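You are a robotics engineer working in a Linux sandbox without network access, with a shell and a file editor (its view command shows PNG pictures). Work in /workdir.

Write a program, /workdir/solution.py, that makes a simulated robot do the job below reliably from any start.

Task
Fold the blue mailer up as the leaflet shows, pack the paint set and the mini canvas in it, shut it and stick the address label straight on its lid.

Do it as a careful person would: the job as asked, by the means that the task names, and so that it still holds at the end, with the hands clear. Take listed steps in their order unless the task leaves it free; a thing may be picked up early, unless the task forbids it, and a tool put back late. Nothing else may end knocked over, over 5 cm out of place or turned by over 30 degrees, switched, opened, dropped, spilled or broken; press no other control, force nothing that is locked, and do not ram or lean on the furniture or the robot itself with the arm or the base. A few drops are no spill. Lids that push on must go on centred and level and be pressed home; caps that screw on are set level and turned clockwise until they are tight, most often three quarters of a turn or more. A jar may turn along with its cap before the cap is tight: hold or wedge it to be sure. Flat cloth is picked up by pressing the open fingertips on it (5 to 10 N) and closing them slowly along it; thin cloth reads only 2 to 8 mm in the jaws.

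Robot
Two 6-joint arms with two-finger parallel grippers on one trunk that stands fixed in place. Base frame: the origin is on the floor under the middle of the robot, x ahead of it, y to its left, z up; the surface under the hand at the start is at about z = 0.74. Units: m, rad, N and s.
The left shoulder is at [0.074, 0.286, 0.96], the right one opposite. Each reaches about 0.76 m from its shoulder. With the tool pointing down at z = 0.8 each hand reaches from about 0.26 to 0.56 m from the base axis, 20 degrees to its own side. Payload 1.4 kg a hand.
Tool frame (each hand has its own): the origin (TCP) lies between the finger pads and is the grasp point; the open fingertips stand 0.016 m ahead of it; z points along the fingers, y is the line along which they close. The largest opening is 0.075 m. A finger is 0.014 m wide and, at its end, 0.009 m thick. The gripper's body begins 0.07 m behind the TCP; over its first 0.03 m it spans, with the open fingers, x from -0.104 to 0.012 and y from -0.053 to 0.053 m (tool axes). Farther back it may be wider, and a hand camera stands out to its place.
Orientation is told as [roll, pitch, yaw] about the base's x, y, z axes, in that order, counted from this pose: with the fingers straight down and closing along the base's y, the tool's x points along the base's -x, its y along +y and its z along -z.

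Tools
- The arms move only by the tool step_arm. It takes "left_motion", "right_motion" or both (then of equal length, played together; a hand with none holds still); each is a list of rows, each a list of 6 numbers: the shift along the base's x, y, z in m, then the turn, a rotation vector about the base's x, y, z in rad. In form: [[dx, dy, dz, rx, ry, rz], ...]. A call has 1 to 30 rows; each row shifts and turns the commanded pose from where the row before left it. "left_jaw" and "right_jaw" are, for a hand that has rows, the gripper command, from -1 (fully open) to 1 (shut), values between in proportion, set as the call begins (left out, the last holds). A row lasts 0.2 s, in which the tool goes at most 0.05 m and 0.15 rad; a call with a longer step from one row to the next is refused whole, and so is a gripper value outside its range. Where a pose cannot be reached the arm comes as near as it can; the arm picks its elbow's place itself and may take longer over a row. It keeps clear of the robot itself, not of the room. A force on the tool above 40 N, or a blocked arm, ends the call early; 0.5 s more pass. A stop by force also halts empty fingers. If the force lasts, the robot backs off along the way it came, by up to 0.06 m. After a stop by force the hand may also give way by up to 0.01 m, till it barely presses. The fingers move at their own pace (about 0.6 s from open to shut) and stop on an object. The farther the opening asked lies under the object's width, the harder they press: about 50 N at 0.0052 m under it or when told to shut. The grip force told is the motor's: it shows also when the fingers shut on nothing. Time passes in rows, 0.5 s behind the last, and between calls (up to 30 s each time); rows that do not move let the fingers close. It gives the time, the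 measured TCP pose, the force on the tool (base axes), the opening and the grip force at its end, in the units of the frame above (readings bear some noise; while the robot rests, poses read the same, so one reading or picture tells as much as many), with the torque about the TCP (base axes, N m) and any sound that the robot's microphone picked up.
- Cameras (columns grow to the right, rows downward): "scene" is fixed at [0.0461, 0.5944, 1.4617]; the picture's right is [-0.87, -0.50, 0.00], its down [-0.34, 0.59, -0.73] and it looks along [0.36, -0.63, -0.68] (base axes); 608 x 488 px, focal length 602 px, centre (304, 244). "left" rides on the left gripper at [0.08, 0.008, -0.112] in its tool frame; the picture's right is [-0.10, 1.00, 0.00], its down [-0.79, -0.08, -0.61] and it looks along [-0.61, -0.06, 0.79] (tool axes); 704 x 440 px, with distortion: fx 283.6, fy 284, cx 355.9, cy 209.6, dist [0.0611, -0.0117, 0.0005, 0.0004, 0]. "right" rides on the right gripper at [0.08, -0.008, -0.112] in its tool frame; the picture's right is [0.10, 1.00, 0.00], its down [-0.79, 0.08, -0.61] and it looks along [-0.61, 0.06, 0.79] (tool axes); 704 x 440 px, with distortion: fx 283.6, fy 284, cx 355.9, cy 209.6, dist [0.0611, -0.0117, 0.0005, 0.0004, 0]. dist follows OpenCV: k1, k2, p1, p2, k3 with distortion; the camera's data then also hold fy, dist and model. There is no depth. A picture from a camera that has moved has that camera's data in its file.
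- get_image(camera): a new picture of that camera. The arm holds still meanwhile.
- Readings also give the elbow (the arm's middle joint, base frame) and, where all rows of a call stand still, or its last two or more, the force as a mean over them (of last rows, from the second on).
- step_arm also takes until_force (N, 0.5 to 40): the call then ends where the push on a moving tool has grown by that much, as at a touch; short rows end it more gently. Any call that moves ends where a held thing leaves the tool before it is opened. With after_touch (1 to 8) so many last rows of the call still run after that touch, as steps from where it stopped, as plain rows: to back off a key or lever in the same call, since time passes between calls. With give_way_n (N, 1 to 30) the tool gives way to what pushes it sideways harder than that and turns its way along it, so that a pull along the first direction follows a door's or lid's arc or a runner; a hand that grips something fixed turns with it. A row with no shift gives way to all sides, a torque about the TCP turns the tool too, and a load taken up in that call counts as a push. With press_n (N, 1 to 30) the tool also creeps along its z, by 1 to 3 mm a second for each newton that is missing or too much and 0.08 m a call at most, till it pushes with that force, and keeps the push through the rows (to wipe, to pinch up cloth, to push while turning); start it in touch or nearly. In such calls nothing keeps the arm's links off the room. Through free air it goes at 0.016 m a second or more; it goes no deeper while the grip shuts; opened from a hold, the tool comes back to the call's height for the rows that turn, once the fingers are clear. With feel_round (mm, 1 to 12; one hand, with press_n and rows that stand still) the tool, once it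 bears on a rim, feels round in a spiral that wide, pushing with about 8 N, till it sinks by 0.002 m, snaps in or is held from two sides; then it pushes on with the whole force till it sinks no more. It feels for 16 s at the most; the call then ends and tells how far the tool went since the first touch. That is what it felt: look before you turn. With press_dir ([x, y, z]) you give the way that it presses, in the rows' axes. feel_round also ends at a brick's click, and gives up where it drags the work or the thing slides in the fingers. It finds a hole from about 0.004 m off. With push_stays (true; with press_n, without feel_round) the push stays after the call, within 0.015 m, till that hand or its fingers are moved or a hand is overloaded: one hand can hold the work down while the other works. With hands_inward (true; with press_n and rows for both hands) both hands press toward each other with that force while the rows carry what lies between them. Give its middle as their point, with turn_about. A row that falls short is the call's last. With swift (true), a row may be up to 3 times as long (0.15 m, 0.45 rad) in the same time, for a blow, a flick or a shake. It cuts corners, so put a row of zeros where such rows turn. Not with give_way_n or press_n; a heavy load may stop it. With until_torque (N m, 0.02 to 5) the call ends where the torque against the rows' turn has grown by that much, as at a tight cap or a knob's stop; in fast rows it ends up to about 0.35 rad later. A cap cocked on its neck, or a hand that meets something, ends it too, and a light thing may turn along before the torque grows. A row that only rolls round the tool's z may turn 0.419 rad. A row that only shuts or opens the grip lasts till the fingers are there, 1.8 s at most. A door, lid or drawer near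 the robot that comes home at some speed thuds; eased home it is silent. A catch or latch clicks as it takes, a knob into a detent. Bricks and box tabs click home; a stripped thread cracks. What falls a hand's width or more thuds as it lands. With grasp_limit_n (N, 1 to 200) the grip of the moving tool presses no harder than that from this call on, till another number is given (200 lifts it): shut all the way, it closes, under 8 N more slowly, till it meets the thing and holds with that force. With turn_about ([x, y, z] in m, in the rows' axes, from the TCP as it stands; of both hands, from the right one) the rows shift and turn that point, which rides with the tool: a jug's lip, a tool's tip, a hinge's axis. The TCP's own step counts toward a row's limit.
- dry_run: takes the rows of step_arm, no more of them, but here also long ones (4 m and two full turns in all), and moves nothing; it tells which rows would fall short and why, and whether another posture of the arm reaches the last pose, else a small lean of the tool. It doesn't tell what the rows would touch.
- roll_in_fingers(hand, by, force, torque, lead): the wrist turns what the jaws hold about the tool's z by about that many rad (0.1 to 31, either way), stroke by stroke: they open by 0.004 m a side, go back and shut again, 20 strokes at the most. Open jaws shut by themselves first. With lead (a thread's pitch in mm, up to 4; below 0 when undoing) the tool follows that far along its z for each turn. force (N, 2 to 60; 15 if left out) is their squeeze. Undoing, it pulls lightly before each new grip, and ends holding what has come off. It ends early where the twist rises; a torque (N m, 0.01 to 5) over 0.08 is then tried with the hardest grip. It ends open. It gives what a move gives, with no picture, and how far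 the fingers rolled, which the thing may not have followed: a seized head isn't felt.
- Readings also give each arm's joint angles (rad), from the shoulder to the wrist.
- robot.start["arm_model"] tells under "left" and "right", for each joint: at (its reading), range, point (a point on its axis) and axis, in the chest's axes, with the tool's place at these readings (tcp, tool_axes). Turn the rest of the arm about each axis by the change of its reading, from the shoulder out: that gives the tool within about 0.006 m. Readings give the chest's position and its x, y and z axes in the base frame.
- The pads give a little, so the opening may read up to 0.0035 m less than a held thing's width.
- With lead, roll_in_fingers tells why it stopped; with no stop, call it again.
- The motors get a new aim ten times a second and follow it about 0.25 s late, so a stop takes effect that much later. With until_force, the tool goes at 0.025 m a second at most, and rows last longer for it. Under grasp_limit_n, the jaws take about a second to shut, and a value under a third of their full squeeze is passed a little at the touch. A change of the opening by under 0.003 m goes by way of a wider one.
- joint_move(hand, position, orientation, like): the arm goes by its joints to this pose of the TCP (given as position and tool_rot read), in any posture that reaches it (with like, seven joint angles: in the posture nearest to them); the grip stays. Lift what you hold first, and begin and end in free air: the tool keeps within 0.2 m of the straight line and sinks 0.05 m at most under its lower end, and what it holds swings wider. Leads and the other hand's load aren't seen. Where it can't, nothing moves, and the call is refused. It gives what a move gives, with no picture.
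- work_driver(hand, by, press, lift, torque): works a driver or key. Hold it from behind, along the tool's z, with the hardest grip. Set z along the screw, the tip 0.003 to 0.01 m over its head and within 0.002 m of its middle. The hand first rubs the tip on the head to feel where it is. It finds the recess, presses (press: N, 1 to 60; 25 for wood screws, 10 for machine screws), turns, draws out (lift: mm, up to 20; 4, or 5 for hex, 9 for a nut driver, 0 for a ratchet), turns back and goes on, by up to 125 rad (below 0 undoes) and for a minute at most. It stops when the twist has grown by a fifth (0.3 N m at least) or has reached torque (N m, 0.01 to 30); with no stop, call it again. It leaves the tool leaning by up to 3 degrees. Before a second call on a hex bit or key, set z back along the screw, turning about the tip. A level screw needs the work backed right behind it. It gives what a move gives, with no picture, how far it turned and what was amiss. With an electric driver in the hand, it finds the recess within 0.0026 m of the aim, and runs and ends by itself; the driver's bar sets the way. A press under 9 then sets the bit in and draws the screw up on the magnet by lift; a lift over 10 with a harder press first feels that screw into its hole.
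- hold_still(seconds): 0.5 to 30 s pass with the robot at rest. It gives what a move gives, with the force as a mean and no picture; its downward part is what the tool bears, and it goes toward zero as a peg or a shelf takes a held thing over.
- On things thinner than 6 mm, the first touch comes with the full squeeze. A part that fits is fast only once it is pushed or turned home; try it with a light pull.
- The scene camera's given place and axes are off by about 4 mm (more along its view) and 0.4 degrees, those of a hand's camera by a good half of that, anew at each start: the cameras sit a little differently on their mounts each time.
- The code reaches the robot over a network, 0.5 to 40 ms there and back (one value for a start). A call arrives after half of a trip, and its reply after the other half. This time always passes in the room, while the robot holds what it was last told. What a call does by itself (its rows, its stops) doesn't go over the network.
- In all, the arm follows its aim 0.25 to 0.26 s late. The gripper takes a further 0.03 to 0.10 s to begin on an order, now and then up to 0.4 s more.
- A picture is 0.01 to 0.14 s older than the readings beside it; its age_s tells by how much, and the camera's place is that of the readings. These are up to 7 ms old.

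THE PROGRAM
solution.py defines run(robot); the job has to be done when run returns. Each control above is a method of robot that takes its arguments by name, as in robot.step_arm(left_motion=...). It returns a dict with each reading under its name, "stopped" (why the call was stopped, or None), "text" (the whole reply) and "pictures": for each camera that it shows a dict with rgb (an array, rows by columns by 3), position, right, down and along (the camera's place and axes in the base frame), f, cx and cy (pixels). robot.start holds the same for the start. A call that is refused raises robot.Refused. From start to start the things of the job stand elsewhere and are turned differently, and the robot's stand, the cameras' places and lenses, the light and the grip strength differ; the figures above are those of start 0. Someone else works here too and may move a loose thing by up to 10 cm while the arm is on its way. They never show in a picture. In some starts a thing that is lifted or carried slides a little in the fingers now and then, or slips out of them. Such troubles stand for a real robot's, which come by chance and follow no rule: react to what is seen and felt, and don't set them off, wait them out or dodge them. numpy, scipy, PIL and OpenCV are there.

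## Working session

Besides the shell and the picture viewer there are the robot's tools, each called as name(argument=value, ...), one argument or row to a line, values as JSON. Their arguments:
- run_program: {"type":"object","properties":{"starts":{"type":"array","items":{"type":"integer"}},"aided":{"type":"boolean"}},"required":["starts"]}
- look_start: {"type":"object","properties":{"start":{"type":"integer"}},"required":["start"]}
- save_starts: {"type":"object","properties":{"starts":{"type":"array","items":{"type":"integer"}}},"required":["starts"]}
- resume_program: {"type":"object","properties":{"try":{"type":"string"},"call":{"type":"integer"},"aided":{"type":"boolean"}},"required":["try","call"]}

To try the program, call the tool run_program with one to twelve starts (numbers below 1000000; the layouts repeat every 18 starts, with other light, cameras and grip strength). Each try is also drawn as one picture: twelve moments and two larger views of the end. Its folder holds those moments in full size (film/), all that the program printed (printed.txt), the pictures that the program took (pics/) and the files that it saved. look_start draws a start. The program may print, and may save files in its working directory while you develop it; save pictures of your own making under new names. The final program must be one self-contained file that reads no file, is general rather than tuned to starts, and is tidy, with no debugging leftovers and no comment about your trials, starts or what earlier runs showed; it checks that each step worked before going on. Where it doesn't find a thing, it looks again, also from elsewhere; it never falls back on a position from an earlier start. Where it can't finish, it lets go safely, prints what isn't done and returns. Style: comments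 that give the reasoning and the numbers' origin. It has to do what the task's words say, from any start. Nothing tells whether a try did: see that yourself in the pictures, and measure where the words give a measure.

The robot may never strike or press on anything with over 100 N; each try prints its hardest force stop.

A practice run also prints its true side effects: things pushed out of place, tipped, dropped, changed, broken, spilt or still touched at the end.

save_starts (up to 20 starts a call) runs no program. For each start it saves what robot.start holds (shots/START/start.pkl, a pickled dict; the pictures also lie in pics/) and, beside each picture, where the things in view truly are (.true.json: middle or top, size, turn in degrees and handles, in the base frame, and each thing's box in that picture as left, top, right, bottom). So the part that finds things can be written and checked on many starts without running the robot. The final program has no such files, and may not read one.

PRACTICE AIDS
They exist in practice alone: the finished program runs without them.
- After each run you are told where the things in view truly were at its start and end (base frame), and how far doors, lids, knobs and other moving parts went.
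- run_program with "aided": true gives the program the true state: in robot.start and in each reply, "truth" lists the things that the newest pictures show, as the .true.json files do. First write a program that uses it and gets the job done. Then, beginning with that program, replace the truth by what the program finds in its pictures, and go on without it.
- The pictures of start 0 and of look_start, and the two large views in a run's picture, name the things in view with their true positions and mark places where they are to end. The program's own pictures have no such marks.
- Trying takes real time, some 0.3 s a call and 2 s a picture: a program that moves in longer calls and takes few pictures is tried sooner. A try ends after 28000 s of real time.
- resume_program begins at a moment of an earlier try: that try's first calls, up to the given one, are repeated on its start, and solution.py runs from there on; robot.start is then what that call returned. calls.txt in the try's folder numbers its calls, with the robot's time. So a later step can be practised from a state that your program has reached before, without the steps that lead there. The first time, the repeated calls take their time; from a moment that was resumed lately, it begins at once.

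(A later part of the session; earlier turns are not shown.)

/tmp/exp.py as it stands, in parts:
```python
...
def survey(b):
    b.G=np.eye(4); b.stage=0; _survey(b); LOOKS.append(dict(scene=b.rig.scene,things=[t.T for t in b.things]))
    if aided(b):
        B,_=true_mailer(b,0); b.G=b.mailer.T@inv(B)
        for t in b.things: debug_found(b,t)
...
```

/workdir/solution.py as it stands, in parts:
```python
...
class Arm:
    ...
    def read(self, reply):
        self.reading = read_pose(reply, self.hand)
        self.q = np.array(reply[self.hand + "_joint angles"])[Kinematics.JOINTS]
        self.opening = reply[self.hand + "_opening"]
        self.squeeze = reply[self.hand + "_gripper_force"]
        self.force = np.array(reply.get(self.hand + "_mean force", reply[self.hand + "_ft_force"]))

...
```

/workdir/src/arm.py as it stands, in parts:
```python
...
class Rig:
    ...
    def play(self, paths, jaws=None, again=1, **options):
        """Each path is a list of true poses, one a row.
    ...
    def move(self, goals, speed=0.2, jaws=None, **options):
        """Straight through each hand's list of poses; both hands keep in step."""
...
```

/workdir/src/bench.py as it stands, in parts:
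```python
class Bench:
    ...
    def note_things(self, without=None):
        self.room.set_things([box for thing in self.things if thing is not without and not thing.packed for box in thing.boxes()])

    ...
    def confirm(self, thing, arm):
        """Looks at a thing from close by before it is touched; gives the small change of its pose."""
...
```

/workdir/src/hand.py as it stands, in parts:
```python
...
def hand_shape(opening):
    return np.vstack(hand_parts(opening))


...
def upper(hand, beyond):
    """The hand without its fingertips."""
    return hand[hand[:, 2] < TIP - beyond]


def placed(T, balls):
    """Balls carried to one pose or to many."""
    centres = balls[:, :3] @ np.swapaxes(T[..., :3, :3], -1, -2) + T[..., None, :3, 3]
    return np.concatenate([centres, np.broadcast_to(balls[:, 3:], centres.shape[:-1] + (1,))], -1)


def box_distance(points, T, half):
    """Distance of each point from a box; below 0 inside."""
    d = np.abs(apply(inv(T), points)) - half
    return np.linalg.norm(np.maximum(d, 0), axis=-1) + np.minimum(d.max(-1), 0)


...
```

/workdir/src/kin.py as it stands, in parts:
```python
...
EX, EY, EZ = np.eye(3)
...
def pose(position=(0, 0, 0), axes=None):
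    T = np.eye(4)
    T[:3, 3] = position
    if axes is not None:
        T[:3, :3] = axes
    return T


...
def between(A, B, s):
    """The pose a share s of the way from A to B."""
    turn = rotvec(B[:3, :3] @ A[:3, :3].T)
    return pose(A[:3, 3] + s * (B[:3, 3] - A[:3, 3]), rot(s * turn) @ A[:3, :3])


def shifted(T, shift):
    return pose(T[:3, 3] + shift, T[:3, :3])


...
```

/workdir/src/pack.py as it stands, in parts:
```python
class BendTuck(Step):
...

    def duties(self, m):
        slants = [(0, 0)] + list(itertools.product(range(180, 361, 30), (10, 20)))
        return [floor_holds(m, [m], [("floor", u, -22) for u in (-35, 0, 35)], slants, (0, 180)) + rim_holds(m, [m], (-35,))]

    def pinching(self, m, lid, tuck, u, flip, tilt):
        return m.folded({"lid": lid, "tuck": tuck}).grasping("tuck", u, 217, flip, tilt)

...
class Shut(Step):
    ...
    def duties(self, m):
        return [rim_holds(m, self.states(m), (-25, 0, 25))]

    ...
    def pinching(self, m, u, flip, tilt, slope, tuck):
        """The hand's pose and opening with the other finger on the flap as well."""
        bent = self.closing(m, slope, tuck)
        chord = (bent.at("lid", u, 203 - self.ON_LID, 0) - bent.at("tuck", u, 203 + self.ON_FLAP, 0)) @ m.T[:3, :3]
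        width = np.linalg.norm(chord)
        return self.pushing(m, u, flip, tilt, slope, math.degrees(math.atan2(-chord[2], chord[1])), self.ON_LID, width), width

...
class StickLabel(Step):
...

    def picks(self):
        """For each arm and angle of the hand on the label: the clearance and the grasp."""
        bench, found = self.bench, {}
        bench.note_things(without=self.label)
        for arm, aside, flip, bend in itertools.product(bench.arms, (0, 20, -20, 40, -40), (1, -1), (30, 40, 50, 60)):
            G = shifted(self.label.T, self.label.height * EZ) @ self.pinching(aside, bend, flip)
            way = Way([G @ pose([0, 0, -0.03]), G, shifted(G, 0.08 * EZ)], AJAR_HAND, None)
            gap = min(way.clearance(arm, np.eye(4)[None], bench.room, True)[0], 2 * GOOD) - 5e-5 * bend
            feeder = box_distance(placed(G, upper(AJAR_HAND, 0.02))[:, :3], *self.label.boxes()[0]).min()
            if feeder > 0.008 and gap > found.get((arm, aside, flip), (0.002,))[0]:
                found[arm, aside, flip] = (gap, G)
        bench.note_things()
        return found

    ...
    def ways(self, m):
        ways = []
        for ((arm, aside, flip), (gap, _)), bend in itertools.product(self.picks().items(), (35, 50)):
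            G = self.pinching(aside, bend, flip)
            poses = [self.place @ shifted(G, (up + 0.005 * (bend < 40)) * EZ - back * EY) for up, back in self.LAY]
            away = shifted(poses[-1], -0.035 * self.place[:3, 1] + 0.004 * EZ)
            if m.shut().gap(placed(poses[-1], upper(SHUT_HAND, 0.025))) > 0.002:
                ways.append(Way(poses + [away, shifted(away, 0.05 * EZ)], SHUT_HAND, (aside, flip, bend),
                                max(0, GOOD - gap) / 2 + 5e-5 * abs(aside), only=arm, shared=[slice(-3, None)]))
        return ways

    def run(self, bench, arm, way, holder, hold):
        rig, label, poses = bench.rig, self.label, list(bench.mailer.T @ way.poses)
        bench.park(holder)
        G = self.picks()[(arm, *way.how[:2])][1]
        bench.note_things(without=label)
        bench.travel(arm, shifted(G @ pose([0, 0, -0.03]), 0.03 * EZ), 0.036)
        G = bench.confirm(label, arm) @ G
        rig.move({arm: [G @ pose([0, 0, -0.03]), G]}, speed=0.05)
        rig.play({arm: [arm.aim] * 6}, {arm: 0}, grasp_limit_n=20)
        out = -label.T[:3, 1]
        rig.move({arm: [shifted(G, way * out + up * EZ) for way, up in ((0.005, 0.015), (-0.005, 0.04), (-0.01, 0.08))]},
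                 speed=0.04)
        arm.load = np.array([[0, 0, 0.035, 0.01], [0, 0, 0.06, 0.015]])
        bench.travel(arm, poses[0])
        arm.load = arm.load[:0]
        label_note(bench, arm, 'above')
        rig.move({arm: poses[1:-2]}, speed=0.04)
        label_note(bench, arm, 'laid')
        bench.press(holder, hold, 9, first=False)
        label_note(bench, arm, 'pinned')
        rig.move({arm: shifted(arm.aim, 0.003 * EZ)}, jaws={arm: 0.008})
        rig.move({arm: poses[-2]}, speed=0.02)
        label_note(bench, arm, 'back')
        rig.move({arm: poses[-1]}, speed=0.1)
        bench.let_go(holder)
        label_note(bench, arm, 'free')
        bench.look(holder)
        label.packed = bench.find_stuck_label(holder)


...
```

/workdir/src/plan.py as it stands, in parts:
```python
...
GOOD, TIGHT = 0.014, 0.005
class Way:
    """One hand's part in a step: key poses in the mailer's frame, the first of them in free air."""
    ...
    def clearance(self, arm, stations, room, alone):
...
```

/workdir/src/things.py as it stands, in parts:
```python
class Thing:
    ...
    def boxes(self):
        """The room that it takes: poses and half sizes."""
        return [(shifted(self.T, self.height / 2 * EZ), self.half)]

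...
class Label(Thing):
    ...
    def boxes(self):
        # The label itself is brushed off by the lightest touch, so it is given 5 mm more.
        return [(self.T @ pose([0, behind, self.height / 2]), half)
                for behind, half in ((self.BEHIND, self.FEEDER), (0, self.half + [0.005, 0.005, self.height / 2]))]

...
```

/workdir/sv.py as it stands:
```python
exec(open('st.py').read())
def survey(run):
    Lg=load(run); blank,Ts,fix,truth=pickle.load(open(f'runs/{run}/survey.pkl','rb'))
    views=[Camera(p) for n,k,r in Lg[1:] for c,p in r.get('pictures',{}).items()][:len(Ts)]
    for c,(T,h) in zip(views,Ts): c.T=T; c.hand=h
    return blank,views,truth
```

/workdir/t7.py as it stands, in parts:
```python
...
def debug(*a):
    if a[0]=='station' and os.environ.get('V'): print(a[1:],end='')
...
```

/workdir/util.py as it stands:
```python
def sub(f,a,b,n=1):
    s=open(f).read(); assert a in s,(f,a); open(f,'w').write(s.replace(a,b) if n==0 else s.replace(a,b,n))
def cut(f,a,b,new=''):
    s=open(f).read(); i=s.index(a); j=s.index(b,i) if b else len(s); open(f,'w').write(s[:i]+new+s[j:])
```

```bash
cd /workdir; export OMP_NUM_THREADS=1 OPENBLAS_NUM_THREADS=1; python3 - <<'E'
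from util import *
cut('src/pack.py','    def picks(self):','    def duties(self, m):\n        spot','''    def opening_for(self, bend):
        """Wide enough for the lower finger to pass 0.008 m under the label's end."""
        return 2 * ((self.EDGE + self.label.half[1]) * math.sin(math.radians(bend)) + 0.008)

    def picks(self):
        """For each arm and angle of the hand on the label: the clearance, the grasp and how steep that is."""
        bench, found = self.bench, {}
        bench.note_things(without=self.label)
        for arm, aside, flip, bend in itertools.product(bench.arms, (0, 20, -20, 40, -40), (1, -1), (30, 40, 50, 60)):
            G = shifted(self.label.T, self.label.height * EZ) @ self.pinching(aside, bend, flip)
            way = Way([G @ pose([0, 0, -0.03]), G, shifted(G, 0.08 * EZ)], hand_shape(self.opening_for(bend)), None)
            # The flatter the hand, the more of the label it gets hold of.
            gap = min(way.clearance(arm, np.eye(4)[None], bench.room, True)[0], GOOD) * (1.3 - 0.01 * bend)
            feeder = box_distance(placed(G, upper(way.shape, 0.02))[:, :3], *self.label.boxes()[0]).min()
            if feeder > 0.008 and gap > found.get((arm, aside, flip), (0.003,))[0]:
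                found[arm, aside, flip] = (gap, G, bend)
        bench.note_things()
        return found

''')
sub('src/pack.py','for ((arm, aside, flip), (gap, _)), bend in itertools.product(self.picks()','for ((arm, aside, flip), (gap, *_)), bend in itertools.product(self.picks()',1)
sub('src/pack.py','''        G = self.picks()[(arm, *way.how[:2])][1]
''','''        _, G, bend = self.picks()[(arm, *way.how[:2])]
''',1)
sub('src/pack.py','''0.03 * EZ), 0.036)
        G = bench.confirm(label, arm) @ G
        rig.move({arm: [G @ pose([0, 0, -0.03]), G]}, speed=0.05)
        rig.play({arm: [arm.aim] * 6}, {arm: 0}, grasp_limit_n=20)
''','''0.03 * EZ), self.opening_for(bend))
        # The close view is a grazing one, so it counts little more than the survey.
        G = between(G, bench.confirm(label, arm) @ G, 0.6)
        # The label's end sticks where it first meets the lower finger, so the hand reaches in farther and gives way.
        deep = G @ pose([0, 0, np.interp(bend, (30, 60), (0.003, 0.007))])
        debug('   bend', bend)
        rig.move({arm: [G @ pose([0, 0, -0.03]), deep]}, speed=0.05)
        rig.play({arm: [between(deep, G, share) for share in (0, 0, 0.3, 0.7, 1, 1, 1)]}, {arm: 0}, grasp_limit_n=20)
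''',1)
E
sed -n '/^class StickLabel/,/^class Smooth/p' src/pack.py | head -50; sed -n 30,60p t7.py
```

```text
class StickLabel(Step):
    """Peels the label off its feeder by its free end and lays it on the lid, where the other hand pins it."""
    name = "stick the label on"
    SPOT = np.array([0.018, 0.0015, HEIGHT / 1000])   # as the leaflet draws it
    PINCH, EDGE = -0.024, -0.014   # along the label: the fingertips, and the feeder's edge, where it bends
    # While it is laid, the fingertips' height and how far they fall back, so that the far end stays where it lands.
    LAY = [(0.075, -0.018), (0.05, -0.018), (0.034, -0.016), (0.02, -0.008), (0.009, -0.002), (0.003, 0)]

    def __init__(self, bench, turn):
        self.bench, self.label, self.place = bench, bench.label, pose(self.SPOT, rot(math.radians(turn) * EZ))

    def done(self, m, tries):
        return self.label.packed

    def pinching(self, aside, bend, flip):
        """In the label's frame: the hand comes from one side by some degrees and bends the end up by some more."""
        R = rot(-math.radians(bend) * EX)
        return tool(self.EDGE * EY + R @ ((self.PINCH - self.EDGE) * EY), R @ rot(math.radians(aside) * EZ) @ EY, flip * R @ EZ)

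    def opening_for(self, bend):
        """Wide enough for the lower finger to pass 0.008 m under the label's end."""
        return 2 * ((self.EDGE + self.label.half[1]) * math.sin(math.radians(bend)) + 0.008)

    def picks(self):
        """For each arm and angle of the hand on the label: the clearance, the grasp and how steep that is."""
        bench, found = self.bench, {}
        bench.note_things(without=self.label)
        for arm, aside, flip, bend in itertools.product(bench.arms, (0, 20, -20, 40, -40), (1, -1), (30, 40, 50, 60)):
            G = shifted(self.label.T, self.label.height * EZ) @ self.pinching(aside, bend, flip)
            way = Way([G @ pose([0, 0, -0.03]), G, shifted(G, 0.08 * EZ)], hand_shape(self.opening_for(bend)), None)
            # The flatter the hand, the more of the label it gets hold of.
            gap = min(way.clearance(arm, np.eye(4)[None], bench.room, True)[0], GOOD) * (1.3 - 0.01 * bend)
            feeder = box_distance(placed(G, upper(way.shape, 0.02))[:, :3], *self.label.boxes()[0]).min()
            if feeder > 0.008 and gap > found.get((arm, aside, flip), (0.003,))[0]:
                found[arm, aside, flip] = (gap, G, bend)
        bench.note_things()
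        return found

    def duties(self, m):
        spot = apply(self.place, 0.012 * EY)
        slants = [(0, 0)] + list(itertools.product(math.degrees(yaw_of(self.place)) + np.arange(0, 181, 45), (15, 30)))
        keys = list(itertools.product([None], slants, range(0, 360, 45)))
        return [clear_holds(m.shut(), [m.shut()], keys, [standing_on(spot, m.leaning(*slant, facing)) for _, slant, facing in keys], 0.05)]

    def ways(self, m):
        ways = []
        for ((arm, aside, flip), (gap, *_)), bend in itertools.product(self.picks().items(), (35, 50)):
            G = self.pinching(aside, bend, flip)
            poses = [self.place @ shifted(G, (up + 0.005 * (bend < 40)) * EZ - back * EY) for up, back in self.LAY]
            away = shifted(poses[-1], -0.035 * self.place[:3, 1] + 0.004 * EZ)
def carry(b,thing,arm,flip,tilt,goal): print(' aside',thing.name,thing.T[:2,3],goal[:2,3],arm.hand,tilt,end=''); thing.T=goal; b.note_things()
Bench.carry=carry
def debug(*a):
    if a[0]=='station' and os.environ.get('V'): print(a[1:],end='')
if __name__=='__main__':
  for run in sys.argv[1:]:
    b=bench_for(run); t=time.time(); print('\n',run,end='')
    try:
        while b.make_room(0.03): pass
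        for steps in stages(b): b.do(steps)
    except Trouble as e: print(' !!',e)
    print(' time',round(time.time()-t),flush=True)
import resource; print('MB',resource.getrusage(0).ru_maxrss//1024)
```

```bash
cd /workdir; export OMP_NUM_THREADS=1 OPENBLAS_NUM_THREADS=1; (python3 t7.py 085_start72 085_start73 085_start74 086_start75 086_start76 086_start77 086_start78 086_start79 > /tmp/a.txt 2>&1 &  python3 t7.py 086_start80 086_start82 087_start83 087_start84 087_start85 087_start86 087_start87 087_start88 > /tmp/b.txt 2>&1; wait); cat /tmp/a.txt /tmp/b.txt | sed 's/np.float64//g; s/<[a-z ]*>//g; s/  */ /g' | cut -c1-420
```

```text
 085_start72 aside paint set [ 0.38 -0.26] [ 0.52 -0.48] right 12 slide r ('inner', 1) 10 slide r ('inner', -1) 10 slide r ('inner', -1) 8 slide l ('wing', -1) 17 slide r ('wing', 1) 8 slide l ('inner', -1) 7 slide l ('inner', -1) 8 slide r ('inner', -1) 14 < pack the paint set right (1, -24) > < pack the canvas right (1, 0) > slide r ('outer', -1) 6 <label left (0, -1, 35) (None, ((180.0), 30), 90) 180 > time 65

 085_start73 aside paint set [ 0.55 -0.29] [ 0.52 -0.48] right 0 slide r ('inner', 1) 7 slide r ('wing', -1) 23 slide r ('wing', -1) 9 slide r ('wing', -1) 18 slide r ('wing', -1) 6 slide r ('inner', 1) 18 slide r ('inner', -1) 6 slide r ('inner', -1) 8 < pack the paint set right (1, -12) > < pack the canvas right (1, 0) > slide r ('outer', -1) 5 <label left (0, -1, 35) (None, ((180.0), 30), 90) 180 > time 68

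 085_start74 slide r ('inner', -1) 21 slide r ('inner', -1) 8 slide r ('inner', -1) 14 slide r ('wing', -1) 10 slide r ('inner', 1) 3 slide r ('inner', 1) 15 slide r ('outer', 1) 6 < pack the paint set right (1, -12) > < pack the canvas right (1, -12) > slide l ('outer', 1) 8 <label right (0, 1, 35) (None, ((360.0), 30), 90) 180 > time 63

 086_start75 slide r front 6 slide l ('wing', -1) 11 slide r ('inner', 1) 14 slide r ('wing', -1) 6 slide l ('inner', 1) 7 slide l ('inner', 1) 11 slide r ('inner', -1) 7 < pack the paint set right (1, -12) > < pack the canvas right (1, -36) > slide r ('outer', -1) 7 <label left (0, -1, 35) (None, ((180.0), 30), 90) 180 > time 69

 086_start76 slide r ('inner', 1) 9 slide r ('wing', -1) 12 slide r ('wing', -1) 8 slide r ('wing', -1) 17 slide r ('inner', -1) 5 slide r ('inner', -1) 8 slide r ('inner', -1) 7 slide r front 24 slide r front 6 < pack the paint set right (-1, -12) > < pack the canvas right (-1, 0) > <label left (0, -1, 35) (None, ((0.0), 30), 270) 0 > time 42

 086_start77 slide l ('inner', 1) 14 slide r ('wing', 1) 9 slide l ('inner', 1) 14 slide l ('wing', -1) 9 slide r ('inner', -1) 4 slide r front 14 slide r ('outer', -1) 5 < pack the paint set right (1, -12) > < pack the canvas right (1, -24) > slide r ('outer', -1) 5 <label left (0, -1, 35) (None, ((180.0), 30), 90) 180 > time 54

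 086_start78 slide r ('inner', -1) 10 slide r ('inner', -1) 19 slide r ('inner', 1) 4 slide l ('wing', -1) 5 slide r ('inner', -1) 14 slide r ('wing', -1) 10 slide r ('inner', 1) 2 slide r ('inner', 1) 16 slide r ('outer', 1) 7 < pack the paint set right (1, -12) > < pack the canvas right (1, 0) > slide r ('outer', -1) 6 <label left (0, -1, 35) (None, ((180.0), 30), 90) 180 > time 56

 086_start79 slide r ('inner', 1) 5 slide r tuck 11 slide r ('wing', 1) 10 slide r ('inner', 1) 11 slide r ('inner', -1) 7 slide r ('inner', -1) 11 slide r ('inner', -1) 7 slide r ('outer', -1) 18 slide l ('outer', -1) 3 < pack the paint set right (1, -24) > < pack the canvas right (1, -36) > slide l ('outer', -1) 7 <label left (0, -1, 35) (None, ((180.0), 30), 90) 180 > time 66
MB 782

 086_start80 slide l ('inner', 1) 20 slide r ('wing', 1) 8 slide r ('inner', 1) 17 slide r ('inner', -1) 6 slide r ('inner', -1) 3 slide l ('inner', -1) 17 slide l ('inner', 1) 5 slide l ('outer', -1) 3 < pack the paint set right (1, -24) > < pack the canvas right (1, -24) > slide l ('outer', -1) 9 <label left (0, -1, 35) (None, ((180.0), 30), 90) 180 > time 61

 086_start82 slide r ('inner', -1) 8 slide r ('wing', 1) 21 slide r ('wing', 1) 8 slide r ('inner', 1) 12 slide r ('inner', -1) 6 slide r ('inner', -1) 10 slide r ('inner', -1) 8 slide r front 21 slide r front 6 < pack the paint set right (-1, -12) > < pack the canvas right (-1, 0) > slide r ('outer', -1) 3 <label left (0, -1, 35) (None, ((0.0), 30), 270) 0 > time 72

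 087_start83 slide r tuck 17 slide r ('wing', -1) 14 slide r ('inner', 1) 17 slide r ('inner', 1) 11 slide r ('inner', -1) 12 slide r ('wing', -1) 6 slide r ('inner', 1) 4 slide r ('inner', 1) 14 slide r ('inner', -1) 6 slide r ('outer', 1) 5 < pack the paint set right (1, -12) > < pack the canvas right (1, -24) > slide r ('outer', -1) 5 <label left (0, -1, 35) (None, ((180.0), 30), 90) 180 > time 61

 087_start84 slide r ('inner', -1) 12 slide r ('wing', -1) 3 slide r ('wing', -1) 6 slide r ('inner', 1) 16 slide r ('wing', -1) 6 slide r ('inner', 1) 4 slide l ('inner', 1) 12 slide l ('inner', 1) 12 slide l ('outer', -1) 2 < pack the paint set right (1, -24) > < pack the canvas right (1, -36) > slide r ('outer', -1) 9 <label left (0, -1, 35) (None, ((180.0), 30), 90) 180 > time 68

 087_start85 slide l ('inner', 1) 12 slide r ('wing', -1) 7 slide l ('inner', -1) 12 slide l ('inner', -1) 17 slide l ('wing', -1) 6 slide r ('inner', -1) 4 slide r ('inner', -1) 13 < pack the paint set right (1, -12) > < pack the canvas right (1, 0) > slide r ('outer', -1) 8 <label left (0, -1, 35) (None, ((180.0), 30), 90) 180 > time 48

 087_start86 slide r tuck 10 slide r ('wing', -1) 21 slide l ('wing', -1) 6 slide l ('inner', -1) 10 slide r ('wing', 1) 11 slide r ('inner', 1) 3 slide r ('inner', 1) 16 slide r ('outer', 1) 5 < pack the paint set right (1, -12) > < pack the canvas right (1, 0) > slide r ('outer', -1) 5 <label left (0, -1, 35) (None, ((180.0), 30), 90) 180 > time 53

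 087_start87 slide l front 15 slide r ('wing', -1) 14 slide r ('wing', -1) 15 slide r ('wing', 1) 4 slide l ('inner', 1) 13 slide l ('inner', -1) 15 slide l ('inner', -1) 9 slide r ('inner', -1) 7 slide r ('outer', -1) 3 aside paint set [ 0.23 -0.21] [ 0.48 -0.42] right 12 < pack the paint set right (1, -24) > < pack the canvas right (1, -24) > slide r ('outer', -1) 7 <label left (0, -1, 35) (None, ((180.0), 30), 90)

 087_start88 slide r front 4 slide l ('wing', 1) 32 slide r ('wing', 1) 7 slide l ('inner', 1) 14 slide l ('wing', 1) 9 slide r ('inner', -1) 5 slide l front 16 slide r ('outer', -1) 9 slide r ('outer', -1) 2 < pack the paint set right (1, -24) > < pack the canvas right (1, -24) > slide r ('outer', -1) 4 <label left (-20, -1, 35) (None, ((180.0), 15), 90) 180 > time 54
MB 849
```

```bash
cd /workdir; cp -r src old/src_088; ./b e55; python3 -c "import ast;ast.parse(open('solution.py').read())"
```

```text
(no output)
```

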